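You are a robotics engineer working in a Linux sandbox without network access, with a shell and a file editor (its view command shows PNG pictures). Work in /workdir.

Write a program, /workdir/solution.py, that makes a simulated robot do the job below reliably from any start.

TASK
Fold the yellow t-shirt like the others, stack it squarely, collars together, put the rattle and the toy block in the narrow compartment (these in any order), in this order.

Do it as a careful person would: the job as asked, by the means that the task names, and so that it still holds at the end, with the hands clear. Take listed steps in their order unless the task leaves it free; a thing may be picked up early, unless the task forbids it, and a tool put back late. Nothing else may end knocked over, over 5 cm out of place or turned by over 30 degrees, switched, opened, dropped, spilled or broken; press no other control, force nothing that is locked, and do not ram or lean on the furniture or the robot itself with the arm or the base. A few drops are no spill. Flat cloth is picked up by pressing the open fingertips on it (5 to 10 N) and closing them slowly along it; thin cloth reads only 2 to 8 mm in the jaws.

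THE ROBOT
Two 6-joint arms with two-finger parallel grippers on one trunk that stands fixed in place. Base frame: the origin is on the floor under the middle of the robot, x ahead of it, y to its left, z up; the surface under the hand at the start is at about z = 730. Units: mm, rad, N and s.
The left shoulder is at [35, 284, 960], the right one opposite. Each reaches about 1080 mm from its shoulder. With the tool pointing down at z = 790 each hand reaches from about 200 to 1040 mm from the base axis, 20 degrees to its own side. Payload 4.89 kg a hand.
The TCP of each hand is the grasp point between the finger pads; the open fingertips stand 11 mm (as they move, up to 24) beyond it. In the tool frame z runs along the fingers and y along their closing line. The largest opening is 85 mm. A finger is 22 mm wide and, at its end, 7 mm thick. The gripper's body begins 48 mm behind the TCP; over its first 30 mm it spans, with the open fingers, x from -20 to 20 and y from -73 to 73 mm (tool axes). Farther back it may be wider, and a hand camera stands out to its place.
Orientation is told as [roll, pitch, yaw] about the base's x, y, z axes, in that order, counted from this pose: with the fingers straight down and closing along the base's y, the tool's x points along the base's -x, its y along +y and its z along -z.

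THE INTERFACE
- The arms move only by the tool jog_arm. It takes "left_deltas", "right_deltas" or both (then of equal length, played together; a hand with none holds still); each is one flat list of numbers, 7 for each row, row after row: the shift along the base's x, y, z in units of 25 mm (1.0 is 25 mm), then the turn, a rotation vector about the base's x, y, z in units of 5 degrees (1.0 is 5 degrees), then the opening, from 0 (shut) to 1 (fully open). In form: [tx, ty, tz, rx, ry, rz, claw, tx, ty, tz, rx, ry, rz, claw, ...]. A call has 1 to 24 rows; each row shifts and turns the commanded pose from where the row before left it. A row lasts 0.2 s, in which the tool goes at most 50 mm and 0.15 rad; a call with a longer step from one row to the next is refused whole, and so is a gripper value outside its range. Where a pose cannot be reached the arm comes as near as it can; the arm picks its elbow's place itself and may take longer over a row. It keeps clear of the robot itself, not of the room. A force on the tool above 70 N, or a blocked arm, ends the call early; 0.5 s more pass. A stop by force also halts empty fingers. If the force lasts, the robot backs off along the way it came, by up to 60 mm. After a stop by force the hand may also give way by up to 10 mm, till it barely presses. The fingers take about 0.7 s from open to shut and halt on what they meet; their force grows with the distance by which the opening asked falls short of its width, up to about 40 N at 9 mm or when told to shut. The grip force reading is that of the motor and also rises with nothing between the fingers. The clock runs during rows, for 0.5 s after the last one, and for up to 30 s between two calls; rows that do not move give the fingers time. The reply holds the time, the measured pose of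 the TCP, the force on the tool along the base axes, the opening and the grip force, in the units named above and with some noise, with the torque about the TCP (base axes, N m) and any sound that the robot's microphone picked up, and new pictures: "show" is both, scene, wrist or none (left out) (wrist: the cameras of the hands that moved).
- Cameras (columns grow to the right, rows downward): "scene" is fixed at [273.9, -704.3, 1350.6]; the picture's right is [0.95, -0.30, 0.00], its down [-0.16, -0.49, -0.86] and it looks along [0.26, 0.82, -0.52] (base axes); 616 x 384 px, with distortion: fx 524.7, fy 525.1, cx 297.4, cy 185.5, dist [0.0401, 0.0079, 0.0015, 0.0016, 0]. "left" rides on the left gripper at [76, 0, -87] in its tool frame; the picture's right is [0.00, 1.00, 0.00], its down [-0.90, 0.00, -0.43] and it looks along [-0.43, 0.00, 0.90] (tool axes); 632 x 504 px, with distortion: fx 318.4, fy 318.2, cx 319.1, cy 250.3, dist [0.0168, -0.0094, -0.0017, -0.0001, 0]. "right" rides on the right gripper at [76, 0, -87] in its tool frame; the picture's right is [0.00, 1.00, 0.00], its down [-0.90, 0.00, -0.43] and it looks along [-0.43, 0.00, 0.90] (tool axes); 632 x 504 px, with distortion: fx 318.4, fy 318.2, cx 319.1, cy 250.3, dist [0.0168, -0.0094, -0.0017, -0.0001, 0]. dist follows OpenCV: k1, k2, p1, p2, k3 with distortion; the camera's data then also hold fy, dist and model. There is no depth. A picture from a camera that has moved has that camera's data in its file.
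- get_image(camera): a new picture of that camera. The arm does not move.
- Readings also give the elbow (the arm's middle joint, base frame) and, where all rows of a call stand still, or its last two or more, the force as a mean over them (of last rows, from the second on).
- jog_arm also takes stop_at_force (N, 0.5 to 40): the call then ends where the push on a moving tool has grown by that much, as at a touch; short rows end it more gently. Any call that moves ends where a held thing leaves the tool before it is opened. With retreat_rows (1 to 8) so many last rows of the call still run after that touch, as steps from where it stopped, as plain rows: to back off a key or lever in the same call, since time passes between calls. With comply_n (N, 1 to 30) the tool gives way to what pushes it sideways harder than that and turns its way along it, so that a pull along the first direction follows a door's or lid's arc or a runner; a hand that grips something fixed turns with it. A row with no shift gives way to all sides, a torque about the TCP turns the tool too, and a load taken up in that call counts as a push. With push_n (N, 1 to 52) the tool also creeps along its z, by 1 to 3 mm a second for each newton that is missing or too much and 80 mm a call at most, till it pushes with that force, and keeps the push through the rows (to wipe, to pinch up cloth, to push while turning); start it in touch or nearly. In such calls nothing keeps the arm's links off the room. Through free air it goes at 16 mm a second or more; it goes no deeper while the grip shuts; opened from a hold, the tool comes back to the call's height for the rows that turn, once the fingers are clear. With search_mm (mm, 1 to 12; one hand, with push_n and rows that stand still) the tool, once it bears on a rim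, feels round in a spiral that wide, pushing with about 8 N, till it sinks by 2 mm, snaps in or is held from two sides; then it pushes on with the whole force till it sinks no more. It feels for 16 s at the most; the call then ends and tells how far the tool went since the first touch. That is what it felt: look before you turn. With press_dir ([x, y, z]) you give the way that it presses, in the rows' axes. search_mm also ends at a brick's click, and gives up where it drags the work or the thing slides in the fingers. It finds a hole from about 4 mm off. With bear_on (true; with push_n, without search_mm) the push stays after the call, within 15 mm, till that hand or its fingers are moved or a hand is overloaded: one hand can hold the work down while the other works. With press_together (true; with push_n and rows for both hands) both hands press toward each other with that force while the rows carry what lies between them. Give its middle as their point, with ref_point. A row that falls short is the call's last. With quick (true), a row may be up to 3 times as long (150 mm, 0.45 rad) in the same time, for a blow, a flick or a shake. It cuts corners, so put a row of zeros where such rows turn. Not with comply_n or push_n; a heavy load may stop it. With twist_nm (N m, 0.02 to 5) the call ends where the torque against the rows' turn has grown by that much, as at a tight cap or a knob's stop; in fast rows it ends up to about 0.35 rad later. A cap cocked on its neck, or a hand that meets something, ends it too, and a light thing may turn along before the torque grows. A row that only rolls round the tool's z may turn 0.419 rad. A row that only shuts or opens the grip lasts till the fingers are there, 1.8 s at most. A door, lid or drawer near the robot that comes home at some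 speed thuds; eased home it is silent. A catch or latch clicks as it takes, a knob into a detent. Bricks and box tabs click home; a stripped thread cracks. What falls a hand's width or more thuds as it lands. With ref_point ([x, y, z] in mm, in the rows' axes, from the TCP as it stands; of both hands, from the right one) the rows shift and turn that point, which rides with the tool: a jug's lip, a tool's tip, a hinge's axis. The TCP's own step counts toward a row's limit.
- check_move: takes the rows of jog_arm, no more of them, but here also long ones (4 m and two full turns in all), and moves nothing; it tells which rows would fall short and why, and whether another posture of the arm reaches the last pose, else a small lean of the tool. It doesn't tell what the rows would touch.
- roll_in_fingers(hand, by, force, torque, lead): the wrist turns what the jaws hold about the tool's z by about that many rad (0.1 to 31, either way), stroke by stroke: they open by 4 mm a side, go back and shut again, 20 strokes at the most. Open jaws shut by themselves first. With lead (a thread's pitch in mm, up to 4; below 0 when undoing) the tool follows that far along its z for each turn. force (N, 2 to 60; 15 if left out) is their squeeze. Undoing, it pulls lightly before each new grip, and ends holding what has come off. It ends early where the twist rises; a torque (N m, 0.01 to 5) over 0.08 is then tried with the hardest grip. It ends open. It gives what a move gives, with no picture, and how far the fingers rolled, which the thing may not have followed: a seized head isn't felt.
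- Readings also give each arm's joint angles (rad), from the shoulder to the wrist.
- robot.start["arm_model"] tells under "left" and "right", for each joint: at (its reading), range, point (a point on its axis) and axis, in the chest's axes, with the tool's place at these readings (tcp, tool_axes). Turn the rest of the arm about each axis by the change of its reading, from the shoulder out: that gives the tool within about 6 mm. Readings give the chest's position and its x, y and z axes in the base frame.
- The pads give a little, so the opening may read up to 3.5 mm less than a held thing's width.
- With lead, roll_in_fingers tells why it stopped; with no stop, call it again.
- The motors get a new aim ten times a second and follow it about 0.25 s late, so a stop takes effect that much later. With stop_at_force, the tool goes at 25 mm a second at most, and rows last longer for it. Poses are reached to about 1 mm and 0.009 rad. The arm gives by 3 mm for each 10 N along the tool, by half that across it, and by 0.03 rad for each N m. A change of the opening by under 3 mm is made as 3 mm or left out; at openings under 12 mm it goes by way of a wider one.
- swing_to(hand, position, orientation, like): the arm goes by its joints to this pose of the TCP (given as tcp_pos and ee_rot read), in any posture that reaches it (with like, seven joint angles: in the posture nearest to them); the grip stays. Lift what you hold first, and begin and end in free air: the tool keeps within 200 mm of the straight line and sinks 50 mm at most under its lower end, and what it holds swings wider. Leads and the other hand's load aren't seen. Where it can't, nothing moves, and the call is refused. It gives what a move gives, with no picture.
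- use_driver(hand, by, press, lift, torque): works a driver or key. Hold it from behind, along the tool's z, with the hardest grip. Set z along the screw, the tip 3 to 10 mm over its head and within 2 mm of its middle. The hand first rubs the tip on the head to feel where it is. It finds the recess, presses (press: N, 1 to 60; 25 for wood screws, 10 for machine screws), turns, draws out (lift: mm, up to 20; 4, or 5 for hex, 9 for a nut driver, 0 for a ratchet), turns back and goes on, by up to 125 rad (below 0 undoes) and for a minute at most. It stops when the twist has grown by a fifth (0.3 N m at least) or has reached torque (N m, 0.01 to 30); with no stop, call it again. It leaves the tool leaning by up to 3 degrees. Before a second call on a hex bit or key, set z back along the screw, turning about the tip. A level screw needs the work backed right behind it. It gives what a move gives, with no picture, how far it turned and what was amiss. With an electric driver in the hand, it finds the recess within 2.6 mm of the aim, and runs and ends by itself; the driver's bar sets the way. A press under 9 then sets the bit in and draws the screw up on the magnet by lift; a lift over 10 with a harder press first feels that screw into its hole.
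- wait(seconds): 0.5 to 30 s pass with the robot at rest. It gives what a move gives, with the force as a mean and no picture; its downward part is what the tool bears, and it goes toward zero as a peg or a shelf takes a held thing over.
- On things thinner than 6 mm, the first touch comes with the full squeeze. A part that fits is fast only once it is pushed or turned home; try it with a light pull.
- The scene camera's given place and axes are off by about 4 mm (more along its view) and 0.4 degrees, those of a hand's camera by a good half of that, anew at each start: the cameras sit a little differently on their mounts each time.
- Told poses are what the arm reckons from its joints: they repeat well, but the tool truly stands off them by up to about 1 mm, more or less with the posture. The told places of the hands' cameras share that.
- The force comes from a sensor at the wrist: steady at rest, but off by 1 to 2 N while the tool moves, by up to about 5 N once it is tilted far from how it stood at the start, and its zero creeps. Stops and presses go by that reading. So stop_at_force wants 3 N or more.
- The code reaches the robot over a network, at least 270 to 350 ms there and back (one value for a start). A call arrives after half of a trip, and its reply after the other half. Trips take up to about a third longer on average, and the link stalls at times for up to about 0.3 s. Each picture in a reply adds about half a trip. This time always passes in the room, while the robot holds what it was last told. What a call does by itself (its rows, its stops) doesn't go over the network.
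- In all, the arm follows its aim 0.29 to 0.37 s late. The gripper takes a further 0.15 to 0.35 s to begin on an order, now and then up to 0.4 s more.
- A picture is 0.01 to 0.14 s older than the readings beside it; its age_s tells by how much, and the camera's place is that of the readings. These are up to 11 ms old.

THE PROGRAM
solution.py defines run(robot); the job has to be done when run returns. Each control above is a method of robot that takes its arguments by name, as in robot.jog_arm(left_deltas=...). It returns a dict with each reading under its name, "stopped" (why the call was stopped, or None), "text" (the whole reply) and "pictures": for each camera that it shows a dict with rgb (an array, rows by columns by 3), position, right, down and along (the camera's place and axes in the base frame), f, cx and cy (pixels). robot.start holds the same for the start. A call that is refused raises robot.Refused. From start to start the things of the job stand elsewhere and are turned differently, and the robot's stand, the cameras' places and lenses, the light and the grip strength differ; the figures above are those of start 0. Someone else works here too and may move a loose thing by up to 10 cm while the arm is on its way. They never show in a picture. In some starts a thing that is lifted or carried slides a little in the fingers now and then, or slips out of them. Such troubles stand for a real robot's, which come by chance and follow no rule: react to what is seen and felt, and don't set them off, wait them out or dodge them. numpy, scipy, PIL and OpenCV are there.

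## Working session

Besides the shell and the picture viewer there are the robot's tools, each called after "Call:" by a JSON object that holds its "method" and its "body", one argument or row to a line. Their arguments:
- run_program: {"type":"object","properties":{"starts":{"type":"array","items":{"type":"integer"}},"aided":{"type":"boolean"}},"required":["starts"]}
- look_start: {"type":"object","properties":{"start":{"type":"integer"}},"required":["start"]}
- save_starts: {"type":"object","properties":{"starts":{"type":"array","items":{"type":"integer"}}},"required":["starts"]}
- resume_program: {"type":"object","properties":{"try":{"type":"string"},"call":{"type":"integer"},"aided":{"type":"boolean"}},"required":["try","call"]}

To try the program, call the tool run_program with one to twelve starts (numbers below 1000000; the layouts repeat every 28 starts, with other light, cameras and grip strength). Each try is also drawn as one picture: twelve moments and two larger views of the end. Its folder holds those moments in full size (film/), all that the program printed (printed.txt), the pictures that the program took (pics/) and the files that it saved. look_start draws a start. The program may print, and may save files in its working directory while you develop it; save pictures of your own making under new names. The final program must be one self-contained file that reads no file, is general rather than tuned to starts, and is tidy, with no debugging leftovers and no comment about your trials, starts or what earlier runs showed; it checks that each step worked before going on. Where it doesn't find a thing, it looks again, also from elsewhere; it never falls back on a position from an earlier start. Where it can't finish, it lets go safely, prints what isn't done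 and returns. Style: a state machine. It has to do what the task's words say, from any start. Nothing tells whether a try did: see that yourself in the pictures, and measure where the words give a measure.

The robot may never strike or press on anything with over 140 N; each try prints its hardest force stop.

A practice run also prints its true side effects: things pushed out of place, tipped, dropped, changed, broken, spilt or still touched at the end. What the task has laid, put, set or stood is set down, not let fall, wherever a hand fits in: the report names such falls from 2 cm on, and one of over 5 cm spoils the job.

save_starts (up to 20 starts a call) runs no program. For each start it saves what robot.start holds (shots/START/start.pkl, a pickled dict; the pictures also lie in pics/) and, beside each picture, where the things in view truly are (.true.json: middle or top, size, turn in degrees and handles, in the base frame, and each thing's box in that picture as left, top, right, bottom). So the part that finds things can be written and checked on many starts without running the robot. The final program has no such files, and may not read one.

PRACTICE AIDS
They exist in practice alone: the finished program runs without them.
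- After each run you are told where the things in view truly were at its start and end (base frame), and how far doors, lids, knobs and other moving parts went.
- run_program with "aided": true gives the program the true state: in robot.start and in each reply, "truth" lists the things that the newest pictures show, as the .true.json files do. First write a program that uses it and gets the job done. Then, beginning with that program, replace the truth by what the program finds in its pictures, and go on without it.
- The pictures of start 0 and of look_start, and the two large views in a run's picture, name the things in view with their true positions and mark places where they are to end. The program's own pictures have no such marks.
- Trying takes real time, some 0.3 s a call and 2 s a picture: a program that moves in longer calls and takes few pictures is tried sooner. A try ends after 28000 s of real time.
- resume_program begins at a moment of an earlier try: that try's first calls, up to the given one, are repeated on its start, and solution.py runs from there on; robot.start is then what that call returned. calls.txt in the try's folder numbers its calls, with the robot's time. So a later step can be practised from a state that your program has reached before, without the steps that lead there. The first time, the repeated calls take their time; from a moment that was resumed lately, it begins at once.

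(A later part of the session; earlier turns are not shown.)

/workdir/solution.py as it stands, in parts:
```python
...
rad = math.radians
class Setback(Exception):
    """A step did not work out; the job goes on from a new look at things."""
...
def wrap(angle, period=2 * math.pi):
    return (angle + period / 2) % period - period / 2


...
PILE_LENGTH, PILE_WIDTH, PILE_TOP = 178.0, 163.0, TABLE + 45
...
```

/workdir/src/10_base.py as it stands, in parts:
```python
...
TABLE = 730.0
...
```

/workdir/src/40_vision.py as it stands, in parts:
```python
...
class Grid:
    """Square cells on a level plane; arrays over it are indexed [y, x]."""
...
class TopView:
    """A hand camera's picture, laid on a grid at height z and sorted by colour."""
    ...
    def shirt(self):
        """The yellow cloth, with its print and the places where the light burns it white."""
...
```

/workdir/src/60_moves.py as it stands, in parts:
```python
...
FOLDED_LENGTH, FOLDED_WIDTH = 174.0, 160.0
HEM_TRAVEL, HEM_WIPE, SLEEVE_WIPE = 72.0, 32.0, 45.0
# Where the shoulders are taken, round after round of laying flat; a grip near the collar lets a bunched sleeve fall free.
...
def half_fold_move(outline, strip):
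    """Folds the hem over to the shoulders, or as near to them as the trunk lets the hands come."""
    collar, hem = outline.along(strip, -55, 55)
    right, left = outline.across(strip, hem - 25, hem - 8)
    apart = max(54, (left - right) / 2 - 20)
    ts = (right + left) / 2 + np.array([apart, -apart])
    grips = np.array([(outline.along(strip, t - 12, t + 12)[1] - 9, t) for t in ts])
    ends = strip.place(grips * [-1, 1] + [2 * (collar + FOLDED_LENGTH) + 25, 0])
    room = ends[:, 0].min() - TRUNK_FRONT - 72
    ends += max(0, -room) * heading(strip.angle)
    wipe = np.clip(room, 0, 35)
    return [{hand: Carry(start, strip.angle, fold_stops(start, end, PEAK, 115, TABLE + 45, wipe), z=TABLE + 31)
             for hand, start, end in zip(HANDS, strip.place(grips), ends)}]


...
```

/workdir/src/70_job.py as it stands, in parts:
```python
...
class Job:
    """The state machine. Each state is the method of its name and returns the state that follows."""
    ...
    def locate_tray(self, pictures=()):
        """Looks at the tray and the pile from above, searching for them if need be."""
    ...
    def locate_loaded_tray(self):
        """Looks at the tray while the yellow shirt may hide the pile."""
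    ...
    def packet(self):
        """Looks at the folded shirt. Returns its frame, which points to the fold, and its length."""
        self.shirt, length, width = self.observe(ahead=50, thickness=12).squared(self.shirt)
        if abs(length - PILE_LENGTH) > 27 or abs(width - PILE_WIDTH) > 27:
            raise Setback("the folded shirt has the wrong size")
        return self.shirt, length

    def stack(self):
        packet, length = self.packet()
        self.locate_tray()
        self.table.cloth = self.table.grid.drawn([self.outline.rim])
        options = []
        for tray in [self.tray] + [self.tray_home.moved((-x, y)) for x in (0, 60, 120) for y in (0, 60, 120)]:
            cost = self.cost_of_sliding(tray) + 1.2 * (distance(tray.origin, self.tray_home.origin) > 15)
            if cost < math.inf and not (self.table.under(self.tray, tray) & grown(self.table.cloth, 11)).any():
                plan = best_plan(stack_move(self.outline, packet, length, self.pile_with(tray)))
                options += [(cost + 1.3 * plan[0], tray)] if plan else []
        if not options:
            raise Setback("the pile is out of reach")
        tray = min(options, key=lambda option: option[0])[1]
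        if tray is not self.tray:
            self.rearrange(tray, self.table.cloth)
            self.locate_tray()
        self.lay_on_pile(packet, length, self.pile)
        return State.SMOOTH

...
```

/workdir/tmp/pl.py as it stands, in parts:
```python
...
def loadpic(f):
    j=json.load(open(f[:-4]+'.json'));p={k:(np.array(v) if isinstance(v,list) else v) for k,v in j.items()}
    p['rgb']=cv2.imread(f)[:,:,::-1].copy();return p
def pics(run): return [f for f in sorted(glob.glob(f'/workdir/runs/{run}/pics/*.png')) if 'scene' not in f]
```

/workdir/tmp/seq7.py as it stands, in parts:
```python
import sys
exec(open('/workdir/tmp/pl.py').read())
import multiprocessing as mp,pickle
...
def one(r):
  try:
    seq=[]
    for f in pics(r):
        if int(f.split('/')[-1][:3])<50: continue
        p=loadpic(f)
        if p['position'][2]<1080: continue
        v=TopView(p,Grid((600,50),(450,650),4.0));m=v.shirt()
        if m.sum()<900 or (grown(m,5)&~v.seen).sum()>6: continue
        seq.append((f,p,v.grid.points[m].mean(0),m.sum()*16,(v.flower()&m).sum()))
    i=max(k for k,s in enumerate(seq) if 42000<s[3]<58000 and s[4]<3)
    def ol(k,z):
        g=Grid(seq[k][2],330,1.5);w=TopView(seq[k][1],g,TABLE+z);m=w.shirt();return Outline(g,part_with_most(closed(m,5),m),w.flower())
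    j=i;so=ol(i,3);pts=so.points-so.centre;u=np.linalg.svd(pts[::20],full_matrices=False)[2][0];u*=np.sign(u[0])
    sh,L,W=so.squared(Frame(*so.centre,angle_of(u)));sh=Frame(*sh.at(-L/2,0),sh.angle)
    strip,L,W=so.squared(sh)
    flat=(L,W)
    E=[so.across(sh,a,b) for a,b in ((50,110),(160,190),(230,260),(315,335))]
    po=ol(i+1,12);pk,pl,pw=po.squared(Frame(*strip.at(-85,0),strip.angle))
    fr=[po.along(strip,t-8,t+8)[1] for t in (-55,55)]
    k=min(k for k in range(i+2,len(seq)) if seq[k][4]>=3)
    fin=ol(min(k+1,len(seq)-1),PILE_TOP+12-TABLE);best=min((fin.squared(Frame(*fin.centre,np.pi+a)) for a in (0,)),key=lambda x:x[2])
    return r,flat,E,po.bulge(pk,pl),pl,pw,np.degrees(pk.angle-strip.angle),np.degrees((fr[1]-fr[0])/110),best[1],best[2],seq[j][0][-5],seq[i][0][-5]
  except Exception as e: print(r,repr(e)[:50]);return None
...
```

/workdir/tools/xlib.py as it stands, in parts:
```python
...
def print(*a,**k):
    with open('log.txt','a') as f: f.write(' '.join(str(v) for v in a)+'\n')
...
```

```bash
cd /workdir && cat src/30_motion.py; cat tmp/e6.py
```

```text
# ---------------------------------------------------------------- driving the arms

class Arms:
    """Moves the hands through poses and keeps the newest readings."""

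    def __init__(self, robot):
        self.robot, self.reading = robot, robot.start
        self.opening = {hand: min(1.0, self.width(hand) / 84) if self.width(hand) > 10 else 0.0 for hand in HANDS}
        self.empty_width = dict.fromkeys(HANDS, 0.4)
        self.doubted_camera = None

    def width(self, hand):
        return self.reading[f"{hand}_gripper_width"]

    def holds(self, hand):
        return self.opening[hand] == 0 and self.width(hand) > self.empty_width[hand] + 0.55

    def measure_empty_width(self):
        self.set_jaws(HANDS, [0.0] * 3)
        self.empty_width = {hand: self.width(hand) for hand in HANDS}
        self.set_jaws(HANDS, [1.0])

    def pose(self, hand):
        turn = Rotation.from_euler("xyz", self.reading[f"{hand}_ee_rot"]).as_matrix()
        level = -turn[:2, 2]
        size = np.linalg.norm(level)
        lean = level * math.atan2(size, turn[2, 2]) / max(size, 1e-9)
        yaw = angle_of((turn_of(np.r_[0, 0, 0, 0, lean]).T @ turn)[:2, 0])
        joints = self.reading[f"{hand}_joint angles"]
        rough = SIDE[hand] * (joints[6] - joints[0])
        return np.r_[self.reading[f"{hand}_tcp_pos"], rough + wrap(yaw - rough), lean]

    def jog(self, rows, **options):
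        """Plays the rows. Returns True if a touch that was asked for ended them."""
        count = len(next(iter(rows.values())))
        for first in range(0, count, 24):
            deltas = {f"{hand}_deltas": np.ravel(some[first:first + 24]).tolist() for hand, some in rows.items()}
            try:
                self.reading = self.robot.jog_arm(**deltas, **options)
            except self.robot.Refused as refusal:
                raise Setback(f"a move was refused: {refusal}") from refusal
            if self.reading["stopped"]:
                if "stop_at_force" in options:
                    return True
                raise Setback(f"a move was stopped: {self.reading['stopped']}")
        return False

    def follow(self, paths, pace=45.0, rest=0, **options):
        """Takes the hands together through their lists of poses, at most pace mm a row."""
        here = {hand: self.pose(hand) for hand in paths}
        rows = {hand: [] for hand in paths}
        for goals in zip(*paths.values()):
            count = max(steps_between(here[hand], goal, pace) for hand, goal in zip(paths, goals))
            for hand, goal in zip(paths, goals):
                for pose in np.linspace(here[hand], goal, count + 1)[1:]:
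                    turn = Rotation.from_matrix(turn_of(pose) @ turn_of(here[hand]).T).as_rotvec()
                    rows[hand].append([*(pose[:3] - here[hand][:3]) / 25, *turn / rad(5), self.opening[hand]])
                    here[hand] = pose
        for hand in paths:
            rows[hand] += [[0] * 6 + [self.opening[hand]]] * rest
        touched = self.jog(rows, **options)
        if not touched and any(np.linalg.norm(self.pose(hand)[:3] - here[hand][:3]) > 15 for hand in paths):
            raise Setback("a hand fell short of its aim")
        return touched

    def set_jaws(self, hands, openings, **options):
        for hand in hands:
            self.opening[hand] = openings[-1]
        self.jog({hand: [[0] * 6 + [opening] for opening in openings] for hand in hands}, **options)

    def routes_to(self, goals, parked=False):
        """[(hand, way points)] in an order that works, from where the hands are or with the free ones parked."""
        for order in itertools.permutations(goals):
            here = {hand: PARKED[hand] if parked and not self.holds(hand) else self.pose(hand) for hand in HANDS}
            routes = []
            for hand in order:
                routes.append((hand, free_route(hand, here[hand], goals[hand], here[OTHER[hand]])))
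                here[hand] = goals[hand]
            if all(route for _, route in routes):
                return routes
        return None

    def travel(self, goals, opening=None):
        """Brings the hands, one after the other, through free air to their goals; an idle hand is parked."""
        self.park([hand for hand in HANDS if hand not in goals and not self.holds(hand)])
        routes = self.routes_to(goals)
        if routes is None:
            self.park([hand for hand in HANDS if not self.holds(hand)])
            routes = self.routes_to(goals)
        if routes is None:
            raise Setback("there is no free way for a hand")
        for hand, route in routes:
            if opening is not None:
                self.opening[hand] = opening
            self.follow({hand: route})

    def park(self, hands):
        """Takes these hands out of the way, and with them another free hand that bars their way."""
        for group in (hands, [hand for hand in HANDS if hand in hands or not self.holds(hand)]):
            away = [hand for hand in group if np.abs((self.pose(hand) - PARKED[hand]) * [1, 1, 1, 50, 50, 50]).max() > 10]
            routes = self.routes_to({hand: PARKED[hand] for hand in away})
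            if routes is not None:
                for hand, route in routes:
                    self.follow({hand: route})
                return

    def picture(self, hand):
        """A picture from the hand's camera; its fingers must be wide open."""
        if self.width(hand) < 82:
            self.set_jaws([hand], [1.0, 1.0])
        return self.robot.get_image(camera=hand)["pictures"][hand]

    def look(self, point, height=440.0):
        """A picture of the point, taken by the free hand that sees it best, unless its camera is in doubt."""
        views = {hand: viewpoint(hand, np.asarray(point, float), height) for hand in HANDS if not self.holds(hand)}
        costs = {hand: view[0] + abs(distance(point, SHOULDER[hand]) - 550) / 2000 + 0.6 * (hand == self.doubted_camera)
                 for hand, view in views.items() if view}
        if not costs:
            raise Setback("no camera can be brought to the place")
        hand = min(costs, key=costs.get)
        try:
            self.travel({hand: views[hand][1]}, opening=1.0)
        except Setback as setback:
            raise NotFound(str(setback)) from setback
        return self.picture(hand)

    def pinch(self, plan, opening=0.35, force=6, by_feel=False):
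        """Presses the fingertips on the cloth at the plan's grips, or where they meet it, and closes them along it."""
        touch = {"stop_at_force": 4} if by_feel else {}
        try:
            self.travel({hand: poses[0] for hand, poses in plan.items()}, opening)
            self.follow({hand: [poses[1]] for hand, poses in plan.items()}, pace=35, **touch)
        except Setback as setback:
            raise Missed(str(setback)) from setback
        try:
            self.set_jaws(plan, [opening, opening, opening / 2, 0.0], push_n=force)
        except Setback:
            self.set_jaws(plan, [0.0])
        if not all(self.holds(hand) for hand in plan):
            self.let_go(list(plan))
            raise Missed("the cloth was missed")

    def carry(self, paths, pace=35.0, rest=0):
        self.follow(paths, pace, rest)
        if not all(self.holds(hand) for hand in paths):
            raise Setback("what was carried has slipped from the fingers")

    def let_go(self, hands, opening=0.42):
        """Opens the fingers and draws them up and away."""
        self.set_jaws(hands, [opening] * 3)
        self.lift_off(hands)

    def lift_off(self, hands):
        above = {hand: self.pose(hand) for hand in hands}
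        for hand, pose in above.items():
            higher = leaned_into_reach(hand, raised(backed_off(pose, 40), pose[2] + 70))
            above[hand] = [backed_off(pose, 70) if higher is None else higher]
        self.follow(above, pace=35)




def tell(robot, tag, cams=("scene",)):
    for cam in cams:
        r = robot.get_image(camera=cam)
        for t in r.get("truth", []):
            if t.get("name", "") == "baby t-shirt":
                print(tag, cam, {k: np.round(v).astype(int).tolist() for k, v in t.items() if k in ("own_corners", "neck", "corners", "top_z")})
                return
    print(tag, "unseen")


def run(robot):
    job = Job(robot); job.arms.measure_empty_width()
    job.shirt, job.shirt_at, job.shirt_level = Frame(*PACKET_AT, 0), np.array(PACKET_AT, float), TABLE
    job.pile = Frame(*PILE_AT, 0)
    packet, length = job.packet(); tell(robot, "table", ("left", "right")); print(packet.origin, packet.angle, length)
    job.locate_tray(); print(job.pile.origin, job.pile.angle)
    plan = job.planned(stack_move(job.outline, packet, length, job.pile))
    for h, p in plan.items(): print(h, np.round(np.array(p) * [1, 1, 1, 57, 57, 57]).astype(int).tolist())
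    job.arms.pinch(plan, opening=0.45, force=7); tell(robot, "pinched")
    for k in range(2, 10):
        job.arms.carry({hand: poses[k:k + 1] for hand, poses in plan.items()}, pace=30 if k < 6 else 25, rest=5 if k == 5 else 0)
        tell(robot, f"stop{k}", ("scene", "left"))
        if k in (4, 5, 7): robot.get_image(camera="right"); robot.get_image(camera="left")
    job.arms.let_go(HANDS, 0.45); tell(robot, "laid")
    job.smooth(); job.arms.look(job.pile.origin + (50, 0), FAR); tell(robot, "smoothed", ("right",))
```

```bash
cd /workdir && cat tmp/pl.py; time python3 tmp/seq7.py 058 059 060
```

```text
import glob,json,cv2,numpy as np,os
exec(''.join(open(f).read() for f in sorted(glob.glob('/workdir/src/[1-7]0_*.py'))))
def loadpic(f):
    j=json.load(open(f[:-4]+'.json'));p={k:(np.array(v) if isinstance(v,list) else v) for k,v in j.items()}
    p['rgb']=cv2.imread(f)[:,:,::-1].copy();return p
def pics(run): return [f for f in sorted(glob.glob(f'/workdir/runs/{run}/pics/*.png')) if 'scene' not in f]
059_start637 ValueError('max() iterable argument is empty')
35 flat hem [351.6 154.4] [3.  6.7]
strip edges mean
 [[-76.7  76.5]
 [-75.6  76. ]
 [-74.   74. ]
 [-70.8  70.3]] 
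sd
 [[3.5 3.5]
 [2.7 2.6]
 [2.4 2.7]
 [3.7 3.6]]
bulge pl pw pkturn foldtilt finL finW
[ 2.300e+00  1.728e+02  1.544e+02  1.100e+00 -1.000e-01  1.853e+02
  1.641e+02] [ 0.8  3.7  5.7  2.7  2.4  4.7 10.2]
[-0.18  0.28  0.51  0.42 -0.3   0.37  1.  ]
060_start641 [355 161] [[-80, 80], [-76, 78], [-73, 73], [-67, 71]] [  2 176 158  11  -9 186 189]
059_start633 [356 158] [[-79, 79], [-78, 78], [-76, 76], [-70, 76]] [  3 175 155   2   1 191 185]
058_start633 [354 159] [[-78, 77], [-78, 78], [-77, 77], [-81, 73]] [  2 169 153   6  -4 191 182]
059_start627 [356 151] [[-75, 75], [-74, 75], [-75, 75], [-74, 68]] [  2 179 150   0   2 185 179]
058_start622 [349 168] [[-84, 84], [-83, 82], [-79, 81], [-77, 75]] [  2 173 167   1   1 183 178]
058_start619 [353 168] [[-84, 83], [-81, 83], [-79, 78], [-76, 71]] [  1 175 166   0  -1 184 174]
060_start640 [353 151] [[-75, 74], [-73, 75], [-72, 71], [-66, 70]] [  2 176 150   2  -1 187 172]
058_start616 [350 157] [[-79, 78], [-77, 78], [-76, 76], [-75, 71]] [  1 177 154  -2   3 183 172]
058_start620 [356 159] [[-80, 80], [-77, 78], [-75, 75], [-68, 74]] [  2 180 159  -1   2 180 171]
060_start646 [355 171] [[-85, 84], [-81, 79], [-76, 79], [-72, 74]] [  3 172 171   5  -4 185 170]
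059_start636 [351 157] [[-78, 79], [-76, 77], [-74, 73], [-67, 68]] [  3 171 157   5  -1 197 170]
059_start629 [345 169] [[-84, 85], [-80, 80], [-77, 78], [-67, 73]] [  1 173 166  -1   2 188 169]
060_start639 [350 156] [[-78, 78], [-74, 75], [-73, 73], [-70, 72]] [  2 168 160   1  -1 185 168]
059_start631 [346 152] [[-76, 75], [-76, 75], [-73, 75], [-70, 69]] [  3 172 155   1   3 190 167]
turned [('058_start633', 6, -4, 182), ('059_start636', 5, -1, 170), ('060_start641', 11, -9, 189), ('060_start646', 5, -4, 170), ('060_start649', -5, 3, 164)]
real	0m20.352s
user	0m31.633s
sys	0m3.558s
```

```bash
cd /workdir && ls -t tmp/*.py | head -30; grep -l "Setback in CHECK_STACK\|Setback in STACK\|Setback in FOLD" runs/*/printed.txt | while read f; do echo "== $f"; grep "Setback\|done" $f | cut -c1-110 | head -8; done | tail -70
```

```text
tmp/e6.py
tmp/seq7.py
tmp/seq6.py
tmp/seq5.py
tmp/seq4.py
tmp/csur.py
tmp/cstat.py
tmp/c637.py
tmp/col.py
tmp/seq3.py
tmp/tp.py
tmp/e5.py
tmp/bul.py
tmp/m576.py
tmp/seq2.py
tmp/dl2.py
tmp/dl.py
tmp/seq.py
tmp/stick.py
tmp/fin.py
tmp/before.py
tmp/un.py
tmp/m2.py
tmp/t9.py
tmp/t8.py
tmp/t7.py
tmp/t6.py
tmp/t5.py
tmp/e7.py
tmp/t4.py
== runs/051_start549/printed.txt
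Setback in FOLD_SIDES: there is no free way for a hand.
Setback in INSPECT: there is no free way for a hand.
Setback in INSPECT: there is no free way for a hand.
Setback in INSPECT: there is no free way for a hand.
Setback in INSPECT: there is no free way for a hand.
Setback in INSPECT: there is no free way for a hand.
Setback in INSPECT: there is no free way for a hand.
Setback in INSPECT: there is no free way for a hand.
== runs/053_start549/printed.txt
Setback in FOLD_HALF: the folded sides are untidy.
Setback in HANG: a hand fell short of its aim.
The job is done.
== runs/053_start576/printed.txt
Setback in CHECK_STACK: the folded shirt has the wrong size.
Setback in HANG: the cloth was missed.
Setback in HANG: the cloth was missed.
Setback in HANG: the cloth was missed.
Setback in HANG: the cloth was missed.
Setback in HANG: the cloth was missed.
Setback in HANG: the cloth was missed.
Setback in HANG: the cloth was missed.
== runs/058_start617/printed.txt
Setback in FOLD_SIDES: a hand fell short of its aim.
The job is done.
```

```bash
cd /workdir && cat runs/053_start576/printed.txt | cut -c1-140 | uniq -c | head -40; cat tmp/e5.py; cat tmp/e7.py; for d in runs/05[4-7]*; do echo "$d: $(cat $d/printed.txt | cut -c1-90 | uniq -c | head -5 | tr '\n' '|')"; done
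```

```text
      1 Setback in CHECK_STACK: the folded shirt has the wrong size.
     19 Setback in HANG: the cloth was missed.
      1 Not done: folding and stacking the shirt


def run(robot):
    job=Job(robot);job.arms.measure_empty_width()
    t=TableMap();job.table=t
    job.tray=Frame(722,-131,rad(-1));job.tray_home=Frame(606,-128,rad(-8));job.pile=Frame(724,-182,0)
    pics_=[job.arms.look(job.tray_home.origin+s,FAR) for s in ((70,0),(-200, 100), (200, 300), (-200, 560), (200, 560))]
    for p in pics_: t.add(p)
    t.find_edges(job.tray_home);job.toys={"rattle":Frame(714,166,rad(-5)),"toy block":Frame(640,414,rad(-66))}
    job.shirt_at,job.shirt_level=t.grid.points[t.cloth].mean(0),TABLE
    job.locate_loaded_tray();t.settle(job.tray,job.toys.values())
    room=t.room(t.taken|t.under(job.tray))
    job.places={k:best_place(w,t,room,job.toys.values())[1] for k,w in WORK.items()}
    job.lays=2;state=State.INSPECT
    while state in (State.INSPECT,State.LAY_FLAT):
        state=getattr(job,state.name.lower())();print(state)
_pl=Job.planned
def _pl2(self,alt):
    if _J['state']=='smooth':
        self.observe(ahead=50,thickness=12)
        return _bp(self,alt)
    return _pl(self,alt)
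Job.planned=_pl2
_PILES= [[696.0, -248.0], [869.0, -162.0], [696.0, -350.0], [854.0, -276.0], [807.0, -206.0], [852.0, -312.0], [797.0, -345.0], [713.0, 56.0], [738.0, -276.0], [662.0, -375.0], [873.0, -356.0], [678.0, -235.0], [728.0, -208.0], [847.0, -321.0], [653.0, -202.0], [666.0, -239.0], [601.0, -180.0], [593.0, -172.0], [741.0, -351.0], [926.0, -356.0], [553.0, -261.0], [797.0, -372.0], [555.0, -217.0], [824.0, -172.0], [666.0, -238.0], [788.0, -151.0], [836.0, -209.0], [687.0, 162.0]]
def _lid(job):
    p=job.tray_home.place(job.tray.local(job.pile.origin));return int(np.argmin(np.linalg.norm(np.array(_PILES)-p,axis=1)))
def closeup(job,pt,tag,h=235):
    pic=job.arms.look(np.add(pt,(25,0)),h);v=TopView(pic,Grid(pt,110,0.7),TABLE+8);_J['cu']=_J.get('cu',0)+1
    cv2.imwrite('c%d_%s.png'%(_J['cu'],tag),v.rgb.astype(np.uint8)[:,:,::-1].transpose(1,0,2)[::-1,::-1])


_cs=Job.check_stack
def _cs2(self):
    r=_cs(self)
    local = self.pile.local(self.outline.rim)
    log('RESULT edges',(np.array([local.min(0), local.max(0)]) - np.outer([-0.5, 0.5], [PILE_LENGTH, PILE_WIDTH])).ravel().round(),'turn %.1f'%math.degrees(wrap(self.shirt.angle+math.pi-self.pile.angle)))
    if r is State.RETURN_TRAY:
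        side_views(self)
    return r
Job.check_stack=_cs2
runs/054_start576:       1 {'left': 0.0, 'right': 0.0}|      1 [ 724.51986326 -189.34757504] 3.1267270703259085 198.34208431051536 197.99254610751498|      1 [ 724. -190.] 820 0.35 6 f0 0.6 -> [ 724.   -190.2   804.9     1.55   -0.     -0.  ] 0.0 [|      1 [ 724. -190.] 809 0.35 6 f0 0.6 -> [ 724.3  -190.    805.      1.56    0.      0.  ] 2.3 [|      1 [ 724. -190.] 809 0.45 7 f0 1.0 -> [ 724.5  -190.1   804.7     1.56    0.     -0.  ] 3.3 [|
runs/055_start576:       1 Setback in SPREAD: the shirt doesn't trail from the hand.|      1 Not done: folding and stacking the shirt|
runs/056_start576:       1 State.LAY_FLAT|      1 State.INSPECT|      1 State.HANG|
runs/057_start576:       1 State.LAY_FLAT|      1 State.INSPECT|      1 State.LAY_FLAT|      1 Traceback (most recent call last):|      1   File "<frozen runpy>", line 203, in _run_module_as_main|
```

```bash
cd /workdir && python3 - <<'E'
import re
def sub(f,a,b):
    s=open(f).read(); assert s.count(a)==1,(f,a,s.count(a)); open(f,'w').write(s.replace(a,b))
sub('src/60_moves.py','HEM_TRAVEL, HEM_WIPE, SLEEVE_WIPE = 72.0,','HEM_TRAVEL, HEM_WIPE, SLEEVE_WIPE = 77.0,')
sub('src/60_moves.py','[2 * (collar + FOLDED_LENGTH) + 25, 0])','[2 * (collar + FOLDED_LENGTH) + 25, -3])')
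sub('src/70_job.py','''        packet, length = self.packet()
        self.locate_tray()
''','''        strip = self.shirt
        packet, length = self.packet()
        if abs(wrap(packet.angle - strip.angle)) > rad(8):
            raise Setback("the shirt is folded askew")
        self.locate_tray()
''')
sub('src/70_job.py','if abs(length - PILE_LENGTH) > 27 or abs(width - PILE_WIDTH) > 27:','if abs(length - PILE_LENGTH) > 25 or abs(width - PILE_WIDTH) > 25:')
E
cat tools/build.py; cat > tmp/e8.py <<'E'


_forced = []
_check, _stack = Job.check_stack, Job.stack


def _mode(job):
    return int(job.arms.robot.start["left_tcp_pos"][0]) % 3


def _check2(self):
    if not _forced and _mode(self) != 0:
        _forced.append(1)
        self.locate_loaded_tray(); self.packet()
        raise Setback("FORCED on pile")
    return _check(self)


def _stack2(self):
    if not _forced and _mode(self) == 0:
        _forced.append(1)
        self.packet()
        raise Setback("FORCED on table")
    return _stack(self)


Job.check_stack, Job.stack = _check2, _stack2
E
python3 tools/build.py final && cat tmp/e8.py >> solution.py && python3 -c "import solution"
```

```text
#!/usr/bin/env python3
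# build.py final | build.py [stop=A,B] [from=runs/X/sNNN_STATE.bin] [max=HANG:2,..] [first=STATE]
import sys,glob,base64,os,py_compile
os.chdir('/workdir')
src=''.join(open(f).read() for f in sorted(glob.glob('src/[1-9]0_*.py')))
a=dict(x.split('=',1) if '=' in x else (x,1) for x in sys.argv[1:])
if 'final' not in a:
    blob,first,n='','SURVEY',0
    if 'from' in a:
        blob=base64.b64encode(open(a['from'],'rb').read()).decode();b=os.path.basename(a['from'])[:-4];n=int(b[1:4]);first=b[5:]
    mx={k:int(v) for k,v in (x.split(':') for x in a.get('max','').split(',') if x)}
    src+=open('tools/dev_tail.py').read()+f"\nSTOP_AT={a.get('stop','').split(',')}\nMAX_VISITS={mx}\nCALL0={n}\nFIRST={a.get('first',first)!r}\nBLOB={blob!r}\n"
    if 'extra' in a: src+=open(a['extra']).read()
open('solution.py','w').write(src);py_compile.compile('solution.py',doraise=True)
```

Call:
{"method": "run_program", "body": {
  "starts": [650,651,652,653,654,655,656,657]
}}

```text
start 650: the program ran to its end; ended at 1222 s after 404 calls; force stops 0; side effects: none; picture: runs/063_start650/film.png
truly, at the start (base frame, mm): baby t-shirt middle [532.0, -231.0, 753.0], its own corners (two of the hem, then the upper outer ends) [[581.0, -176.0, 765.0], [581.0, -328.0, 732.0], [435.0, -244.0, 731.0], [564.0, -156.0, 757.0]], the middle of its top edge [578.0, -165.0, 732.0], 25% lying open; rattle middle [958.0, 7.0, 748.0], turned 14.0 degrees; narrow compartment top [804.0, -183.0, 735.0], turned -93.0 degrees; toy block middle [858.0, 225.0, 750.0], turned -136.0 degrees; folded baby t-shirt middle [797.0, -344.0, 765.0], turned -92.0 degrees; folded baby t-shirt middle [794.0, -344.0, 745.0], turned -95.0 degrees; gift tray middle [797.0, -293.0, 743.0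], turned -93.0 degrees; napkin middle [513.0, 498.0, 748.0], its own corners [[538.0, 519.0, 731.0], [576.0, 453.0, 769.0], [511.0, 461.0, 781.0], [496.0, 587.0, 731.0]], 15% lying open; tealight holder middle [470.0, 750.0, 741.0], turned -90.0 degrees; walnut block middle [585.0, 708.0, 745.0], turned -90.0 degrees; billy button flower middle [689.0, 673.0, 769.0], turned -90.0 degrees; boxwood sprig middle [743.0, 641.0, 798.0], turned -90.0 degrees; pink spray rose middle [745.0, 703.0, 801.0], turned -90.0 degrees
truly, at the end (base frame, mm): baby t-shirt middle [786.0, -341.0, 787.0], its own corners (two of the hem, then the upper outer ends) [[857.0, -318.0, 783.0], [850.0, -382.0, 784.0], [820.0, -305.0, 798.0], [826.0, -278.0, 793.0]], the middle of its top edge [882.0, -351.0, 777.0], 28% lying open; rattle middle [851.0, -185.0, 753.0], turned -93.0 degrees; narrow compartment top [802.0, -182.0, 735.0], turned -93.0 degrees; toy block middle [732.0, -180.0, 755.0], turned 177.0 degrees
Setback in CHECK_STACK: FORCED on pile.
The job is done.

start 651: the program ran to its end; ended at 822 s after 278 calls; force stops 0; side effects: none; picture: runs/063_start651/film.png
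truly, at the start (base frame, mm): baby t-shirt middle [408.0, 216.0, 753.0], its own corners (two of the hem, then the upper outer ends) [[452.0, 276.0, 765.0], [466.0, 125.0, 732.0], [313.0, 194.0, 731.0], [433.0, 294.0, 757.0]], the middle of its top edge [448.0, 286.0, 732.0], 25% lying open; rattle middle [677.0, 362.0, 748.0], turned -4.0 degrees; narrow compartment top [705.0, 217.0, 735.0], turned -88.0 degrees; toy block middle [895.0, 264.0, 750.0], turned 92.0 degrees; folded baby t-shirt middle [713.0, 55.0, 765.0], turned -87.0 degrees; folded baby t-shirt middle [710.0, 59.0, 745.0], turned -90.0 degrees; gift tray middle [709.0, 107.0, 743.0], turned -88.0 degrees
truly, at the end (base frame, mm): baby t-shirt middle [708.0, 54.0, 787.0], its own corners (two of the hem, then the upper outer ends) [[765.0, 95.0, 781.0], [771.0, 6.0, 781.0], [742.0, 98.0, 793.0], [737.0, -1.0, 792.0]], the middle of its top edge [805.0, 49.0, 774.0], 29% lying open; rattle middle [752.0, 216.0, 753.0], turned 91.0 degrees; narrow compartment top [705.0, 215.0, 735.0], turned -88.0 degrees; toy block middle [639.0, 212.0, 755.0], turned 1.0 degrees; napkin middle [414.0, 898.0, 748.0], its own corners [[439.0, 919.0, 731.0], [476.0, 853.0, 769.0], [411.0, 861.0, 781.0], [396.0, 987.0, 731.0]], 15% lying open
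Setback in MAKE_ROOM: the toy block was missed.
Setback in STACK: FORCED on table.
The job is done.

start 652: the program ran to its end; ended at 1074 s after 340 calls; force stops 0; side effects: none; picture: runs/063_start652/film.png
truly, at the start (base frame, mm): baby t-shirt middle [479.0, -191.0, 753.0], its own corners (two of the hem, then the upper outer ends) [[522.0, -131.0, 765.0], [538.0, -282.0, 732.0], [384.0, -214.0, 731.0], [503.0, -113.0, 757.0]], the middle of its top edge [518.0, -120.0, 732.0], 25% lying open; rattle middle [785.0, 45.0, 748.0], turned -22.0 degrees; narrow compartment top [766.0, -117.0, 735.0], turned -101.0 degrees; toy block middle [695.0, 125.0, 750.0], turned 6.0 degrees; folded baby t-shirt middle [738.0, -276.0, 765.0], turned -100.0 degrees; folded baby t-shirt middle [734.0, -280.0, 745.0], turned -102.0 degrees; gift tray middle [745.0, -225.0, 743.0], turned -101.0 degrees; napkin middle [463.0, 448.0, 748.0], its own corners [[489.0, 469.0, 731.0], [526.0, 403.0, 769.0], [461.0, 411.0, 781.0], [446.0, 537.0, 731.0]], 15% lying open
truly, at the end (base frame, mm): baby t-shirt middle [740.0, -275.0, 788.0], its own corners (two of the hem, then the upper outer ends) [[802.0, -274.0, 791.0], [800.0, -324.0, 781.0], [756.0, -287.0, 781.0], [760.0, -230.0, 793.0]], the middle of its top edge [835.0, -292.0, 777.0], 29% lying open; rattle middle [810.0, -133.0, 753.0], turned 80.0 degrees; narrow compartment top [769.0, -121.0, 735.0], turned -100.0 degrees; toy block middle [701.0, -114.0, 755.0], turned -10.0 degrees; tealight holder middle [420.0, 700.0, 741.0], turned -90.0 degrees; walnut block middle [535.0, 658.0, 745.0], turned -90.0 degrees; napkin middle [463.0, 448.0, 748.0], its own corners [[489.0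, 469.0, 731.0], [526.0, 403.0, 769.0], [461.0, 411.0, 781.0], [446.0, 537.0, 731.0]], 15% lying open; billy button flower middle [640.0, 623.0, 769.0], turned -90.0 degrees; stem vase middle [640.0, 688.0, 770.0], turned -90.0 degrees; pink spray rose middle [695.0, 653.0, 801.0], turned -90.0 degrees; boxwood sprig middle [693.0, 590.0, 798.0], turned -90.0 degrees; table number middle [695.0, 718.0, 788.0], turned -90.0 degrees
Setback in CHECK_STACK: FORCED on pile.
The job is done.

start 653: the program ran to its end; ended at 814 s after 269 calls; force stops 0; side effects: none; picture: runs/063_start653/film.png
truly, at the start (base frame, mm): baby t-shirt middle [379.0, -274.0, 753.0], its own corners (two of the hem, then the upper outer ends) [[420.0, -213.0, 765.0], [441.0, -363.0, 732.0], [285.0, -301.0, 731.0], [400.0, -196.0, 757.0]], the middle of its top edge [415.0, -203.0, 732.0], 25% lying open; rattle middle [829.0, -79.0, 748.0], turned -35.0 degrees; narrow compartment top [667.0, -213.0, 735.0], turned -93.0 degrees; toy block middle [607.0, 67.0, 750.0], turned 112.0 degrees; folded baby t-shirt middle [662.0, -374.0, 765.0], turned -92.0 degrees; folded baby t-shirt middle [658.0, -374.0, 745.0], turned -94.0 degrees; gift tray middle [662.0, -323.0, 743.0], turned -93.0 degrees
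truly, at the end (base frame, mm): baby t-shirt middle [654.0, -370.0, 788.0], its own corners (two of the hem, then the upper outer ends) [[716.0, -365.0, 786.0], [731.0, -400.0, 779.0], [694.0, -329.0, 795.0], [667.0, -396.0, 789.0]], the middle of its top edge [746.0, -371.0, 777.0], 28% lying open; rattle middle [718.0, -216.0, 753.0], turned -93.0 degrees; narrow compartment top [670.0, -214.0, 735.0], turned -92.0 degrees; toy block middle [604.0, -213.0, 755.0], turned 88.0 degrees; tealight holder middle [320.0, 700.0, 741.0], turned -90.0 degrees; walnut block middle [435.0, 658.0, 745.0], turned -90.0 degrees; pink spray rose middle [595.0, 653.0, 801.0], turned -90.0 degrees; billy button flower middle [539.0, 623.0, 769.0], turned -90.0 degrees; stem vase middle [540.0, 688.0, 770.0], turned -90.0 degrees; boxwood sprig middle [593.0, 591.0, 798.0], turned -90.0 degrees; folded baby t-shirt middle [668.0, -375.0, 765.0], turned -90.0 degrees; napkin middle [363.0, 448.0, 748.0], its own corners [[388.0, 469.0, 731.0], [426.0, 403.0, 769.0], [361.0, 411.0, 781.0], [346.0, 537.0, 731.0]], 15% lying open; stem rack middle [565.0, 658.0, 745.0], turned -90.0 degrees; folded baby t-shirt middle [664.0, -373.0, 745.0], turned -93.0 degrees; gift tray middle [667.0, -323.0, 743.0], turned -92.0 degrees
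Setback in STACK: FORCED on table.
The job is done.

start 654: the program ran to its end; ended at 1180 s after 387 calls; force stops 0; side effects: none; picture: runs/063_start654/film.png
truly, at the start (base frame, mm): baby t-shirt middle [616.0, -183.0, 753.0], its own corners (two of the hem, then the upper outer ends) [[672.0, -135.0, 765.0], [652.0, -285.0, 732.0], [519.0, -183.0, 731.0], [658.0, -113.0, 757.0]], the middle of its top edge [670.0, -123.0, 732.0], 25% lying open; rattle middle [1030.0, -59.0, 748.0], turned 26.0 degrees; narrow compartment top [892.0, -196.0, 735.0], turned -98.0 degrees; toy block middle [828.0, 105.0, 750.0], turned -79.0 degrees; folded baby t-shirt middle [873.0, -356.0, 765.0], turned -96.0 degrees; folded baby t-shirt middle [869.0, -359.0, 745.0], turned -99.0 degrees; gift tray middle [877.0, -305.0, 743.0], turned -98.0 degrees; napkin middle [613.0, 448.0, 748.0], its own corners [[638.0, 469.0, 731.0], [676.0, 403.0, 769.0], [611.0, 411.0, 781.0], [596.0, 537.0, 731.0]], 15% lying open
truly, at the end (base frame, mm): baby t-shirt middle [864.0, -354.0, 788.0], its own corners (two of the hem, then the upper outer ends) [[921.0, -346.0, 782.0], [925.0, -398.0, 778.0], [882.0, -353.0, 788.0], [901.0, -328.0, 785.0]], the middle of its top edge [958.0, -381.0, 775.0], 30% lying open; rattle middle [938.0, -204.0, 753.0], turned -99.0 degrees; narrow compartment top [891.0, -197.0, 735.0], turned -99.0 degrees; toy block middle [825.0, -185.0, 755.0], turned -101.0 degrees
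Setback in CHECK_STACK: FORCED on pile.
The job is done.

start 655: the program ran to its end; ended at 946 s after 304 calls; force stops 0; side effects: none; picture: runs/063_start655/film.png
truly, at the start (base frame, mm): baby t-shirt middle [368.0, -73.0, 753.0], its own corners (two of the hem, then the upper outer ends) [[423.0, -24.0, 765.0], [405.0, -175.0, 732.0], [270.0, -74.0, 731.0], [409.0, -2.0, 757.0]], the middle of its top edge [422.0, -13.0, 732.0], 25% lying open; rattle middle [755.0, 85.0, 748.0], turned 11.0 degrees; narrow compartment top [660.0, -75.0, 735.0], turned -84.0 degrees; toy block middle [822.0, 150.0, 750.0], turned -177.0 degrees; folded baby t-shirt middle [678.0, -235.0, 765.0], turned -83.0 degrees; folded baby t-shirt middle [676.0, -229.0, 745.0], turned -86.0 degrees; gift tray middle [671.0, -185.0, 743.0], turned -84.0 degrees
truly, at the end (base frame, mm): baby t-shirt middle [662.0, -235.0, 787.0], its own corners (two of the hem, then the upper outer ends) [[733.0, -199.0, 783.0], [748.0, -275.0, 783.0], [665.0, -198.0, 792.0], [681.0, -266.0, 786.0]], the middle of its top edge [749.0, -232.0, 783.0], 28% lying open; rattle middle [706.0, -70.0, 753.0], turned 95.0 degrees; narrow compartment top [660.0, -75.0, 735.0], turned -84.0 degrees; toy block middle [595.0, -81.0, 755.0], turned -174.0 degrees; napkin middle [363.0, 548.0, 748.0], its own corners [[389.0, 569.0, 731.0], [426.0, 503.0, 769.0], [361.0, 511.0, 781.0], [346.0, 637.0, 731.0]], 15% lying open; walnut block middle [435.0, 758.0, 745.0], turned -90.0 degrees; billy button flower middle [540.0, 723.0, 769.0], turned -90.0 degrees; boxwood sprig middle [593.0, 690.0, 798.0], turned -90.0 degrees; pink spray rose middle [595.0, 753.0, 801.0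], turned -90.0 degrees; stem vase middle [540.0, 788.0, 770.0], turned -90.0 degrees; stem rack middle [565.0, 758.0, 745.0], turned -90.0 degrees; folded baby t-shirt middle [678.0, -235.0, 765.0], turned -83.0 degrees; square plate middle [600.0, 540.0, 738.0], turned -90.0 degrees; folded baby t-shirt middle [676.0, -229.0, 745.0], turned -86.0 degrees
Setback in CHECK_STACK: FORCED on pile.
Setback in PUT_TOYS: the toy block was missed.
The job is done.

start 656: the program ran to its end; ended at 2186 s after 655 calls; force stops 0; side effects: none; picture: runs/063_start656/film.png
truly, at the start (base frame, mm): baby t-shirt middle [471.0, -170.0, 753.0], its own corners (two of the hem, then the upper outer ends) [[530.0, -126.0, 765.0], [501.0, -274.0, 732.0], [374.0, -165.0, 731.0], [517.0, -103.0, 757.0]], the middle of its top edge [529.0, -114.0, 732.0], 25% lying open; rattle middle [848.0, 109.0, 748.0], turned -1.0 degrees; narrow compartment top [703.0, -49.0, 735.0], turned -82.0 degrees; toy block middle [719.0, 156.0, 750.0], turned -99.0 degrees; folded baby t-shirt middle [728.0, -208.0, 765.0], turned -81.0 degrees; folded baby t-shirt middle [726.0, -200.0, 745.0], turned -83.0 degrees; gift tray middle [718.0, -157.0, 743.0], turned -82.0 degrees
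truly, at the end (base frame, mm): baby t-shirt middle [524.0, 132.0, 739.0], its own corners (two of the hem, then the upper outer ends) [[683.0, 257.0, 741.0], [671.0, 14.0, 741.0], [460.0, -16.0, 739.0], [408.0, 271.0, 736.0]], the middle of its top edge [409.0, 129.0, 732.0], 75% lying open; rattle middle [746.0, -39.0, 753.0], turned 97.0 degrees; narrow compartment top [703.0, -49.0, 735.0], turned -82.0 degrees; toy block middle [638.0, -53.0, 755.0], turned -172.0 degrees; napkin middle [463.0, 548.0, 748.0], its own corners [[489.0, 569.0, 731.0], [526.0, 503.0, 769.0], [461.0, 511.0, 781.0], [446.0, 637.0, 731.0]], 15% lying open
Setback in CHECK_STACK: FORCED on pile.
Setback in FOLD_SIDES: the side didn't stay folded.
Not done: folding and stacking the shirt

start 657: the program ran to its end; ended at 1237 s after 417 calls; force stops 0; side effects: none; picture: runs/063_start657/film.png
truly, at the start (base frame, mm): baby t-shirt middle [581.0, -261.0, 753.0], its own corners (two of the hem, then the upper outer ends) [[625.0, -202.0, 765.0], [638.0, -353.0, 732.0], [486.0, -282.0, 731.0], [607.0, -184.0, 757.0]], the middle of its top edge [621.0, -191.0, 732.0], 25% lying open; rattle middle [982.0, 3.0, 748.0], turned 22.0 degrees; narrow compartment top [848.0, -159.0, 735.0], turned -91.0 degrees; toy block middle [830.0, 95.0, 750.0], turned -25.0 degrees; folded baby t-shirt middle [847.0, -321.0, 765.0], turned -90.0 degrees; folded baby t-shirt middle [844.0, -319.0, 745.0], turned -93.0 degrees; gift tray middle [846.0, -269.0, 743.0], turned -91.0 degrees
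truly, at the end (base frame, mm): baby t-shirt middle [836.0, -314.0, 787.0], its own corners (two of the hem, then the upper outer ends) [[911.0, -305.0, 787.0], [910.0, -339.0, 784.0], [856.0, -267.0, 794.0], [858.0, -347.0, 784.0]], the middle of its top edge [925.0, -310.0, 779.0], 28% lying open; rattle middle [900.0, -158.0, 753.0], turned -93.0 degrees; narrow compartment top [852.0, -158.0, 735.0], turned -92.0 degrees; toy block middle [784.0, -160.0, 755.0], turned -91.0 degrees
Setback in CHECK_STACK: FORCED on pile.
Setback in HANG: the cloth was missed.
Setback in FOLD_SIDES: the side didn't stay folded.
The job is done.
```

```bash
cd /workdir; ls -la --time-style=full-iso runs/063_start65*/printed.txt; python3 tmp/fin.py 063 650:795,-343,-92 651:713,53,-87 652:741,-280,-99 653:668,-375,-90 654:872,-357,-97 655:678,-235,-83 657:851,-320,-91
```

```text
-rw-r--r-- 1 agent agent  57 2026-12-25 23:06:36.655917625 +0000 runs/063_start650/printed.txt
-rw-r--r-- 1 agent agent 100 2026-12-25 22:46:17.434128180 +0000 runs/063_start651/printed.txt
-rw-r--r-- 1 agent agent  57 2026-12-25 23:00:04.565345040 +0000 runs/063_start652/printed.txt
-rw-r--r-- 1 agent agent  52 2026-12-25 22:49:21.423544644 +0000 runs/063_start653/printed.txt
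-rw-r--r-- 1 agent agent  57 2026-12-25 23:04:25.613976377 +0000 runs/063_start654/printed.txt
-rw-r--r-- 1 agent agent 104 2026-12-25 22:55:53.498112273 +0000 runs/063_start655/printed.txt
-rw-r--r-- 1 agent agent 133 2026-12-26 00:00:25.510940451 +0000 runs/063_start656/printed.txt
-rw-r--r-- 1 agent agent 148 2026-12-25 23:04:45.147583605 +0000 runs/063_start657/printed.txt
650 edges fold +6 collar +0 right -0 left +5  size 185 x 168
651 edges fold +2 collar +12 right +2 left +7  size 191 x 172
652 edges fold -3 collar +13 right +1 left +1  size 189 x 166
653 edges fold +8 collar +1 right -4 left +6  size 187 x 165
654 edges fold +11 collar +5 right +2 left +5  size 195 x 170
655 edges fold +10 collar -11 right +1 left +6  size 177 x 170
657 edges fold +7 collar -6 right -12 left +9  size 180 x 160
```

View /workdir/tmp/a.png

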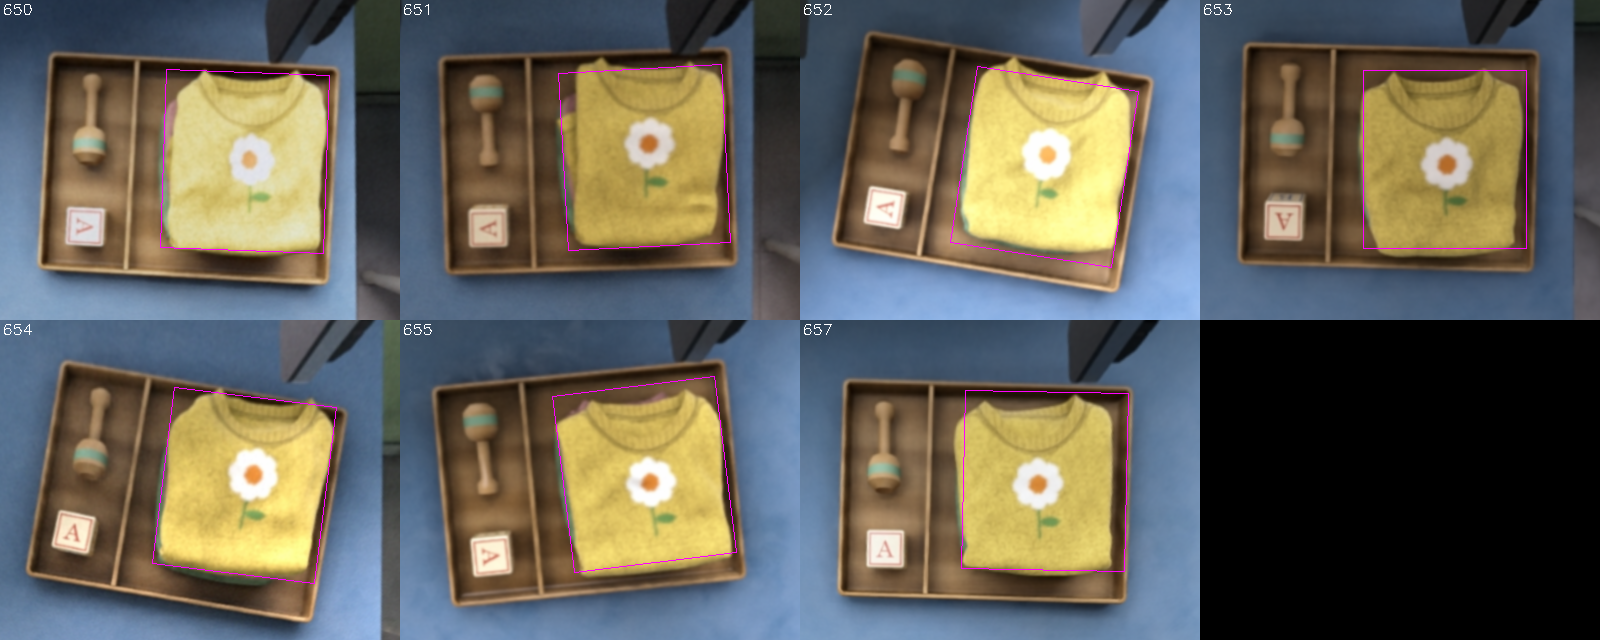

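```bash
cd /workdir && cat > tmp/seq8.py <<'E'
import sys
exec(open('/workdir/tmp/pl.py').read())
r=sys.argv[1];lo,hi=int(sys.argv[2]),int(sys.argv[3]);ims=[]
for f in pics(r):
    n=int(f.split('/')[-1][:3])
    if not lo<=n<=hi: continue
    p=loadpic(f)
    if p['position'][2]<1080: continue
    v=TopView(p,Grid((600,50),(450,650),4.0));m=v.shirt()
    if m.sum()<600: continue
    g=Grid(v.grid.points[m].mean(0),250,2.6);w=TopView(p,g,TABLE+3)
    im=np.ascontiguousarray(w.rgb.astype(np.uint8)[...,::-1].transpose(1,0,2)[::-1,::-1])
    cv2.putText(im,str(n),(2,14),0,0.5,(255,255,255),1);ims.append(im)
print(len(ims))
while len(ims)%9: ims.append(ims[0]*0)
cv2.imwrite(sys.argv[4],np.vstack([np.hstack(ims[i:i+9]) for i in range(0,len(ims),9)]))
E
python3 tmp/seq8.py 063_start656 100 700 tmp/b.png; python3 tmp/seq8.py 063_start657 100 700 tmp/c.png
```

```text
63
36
```

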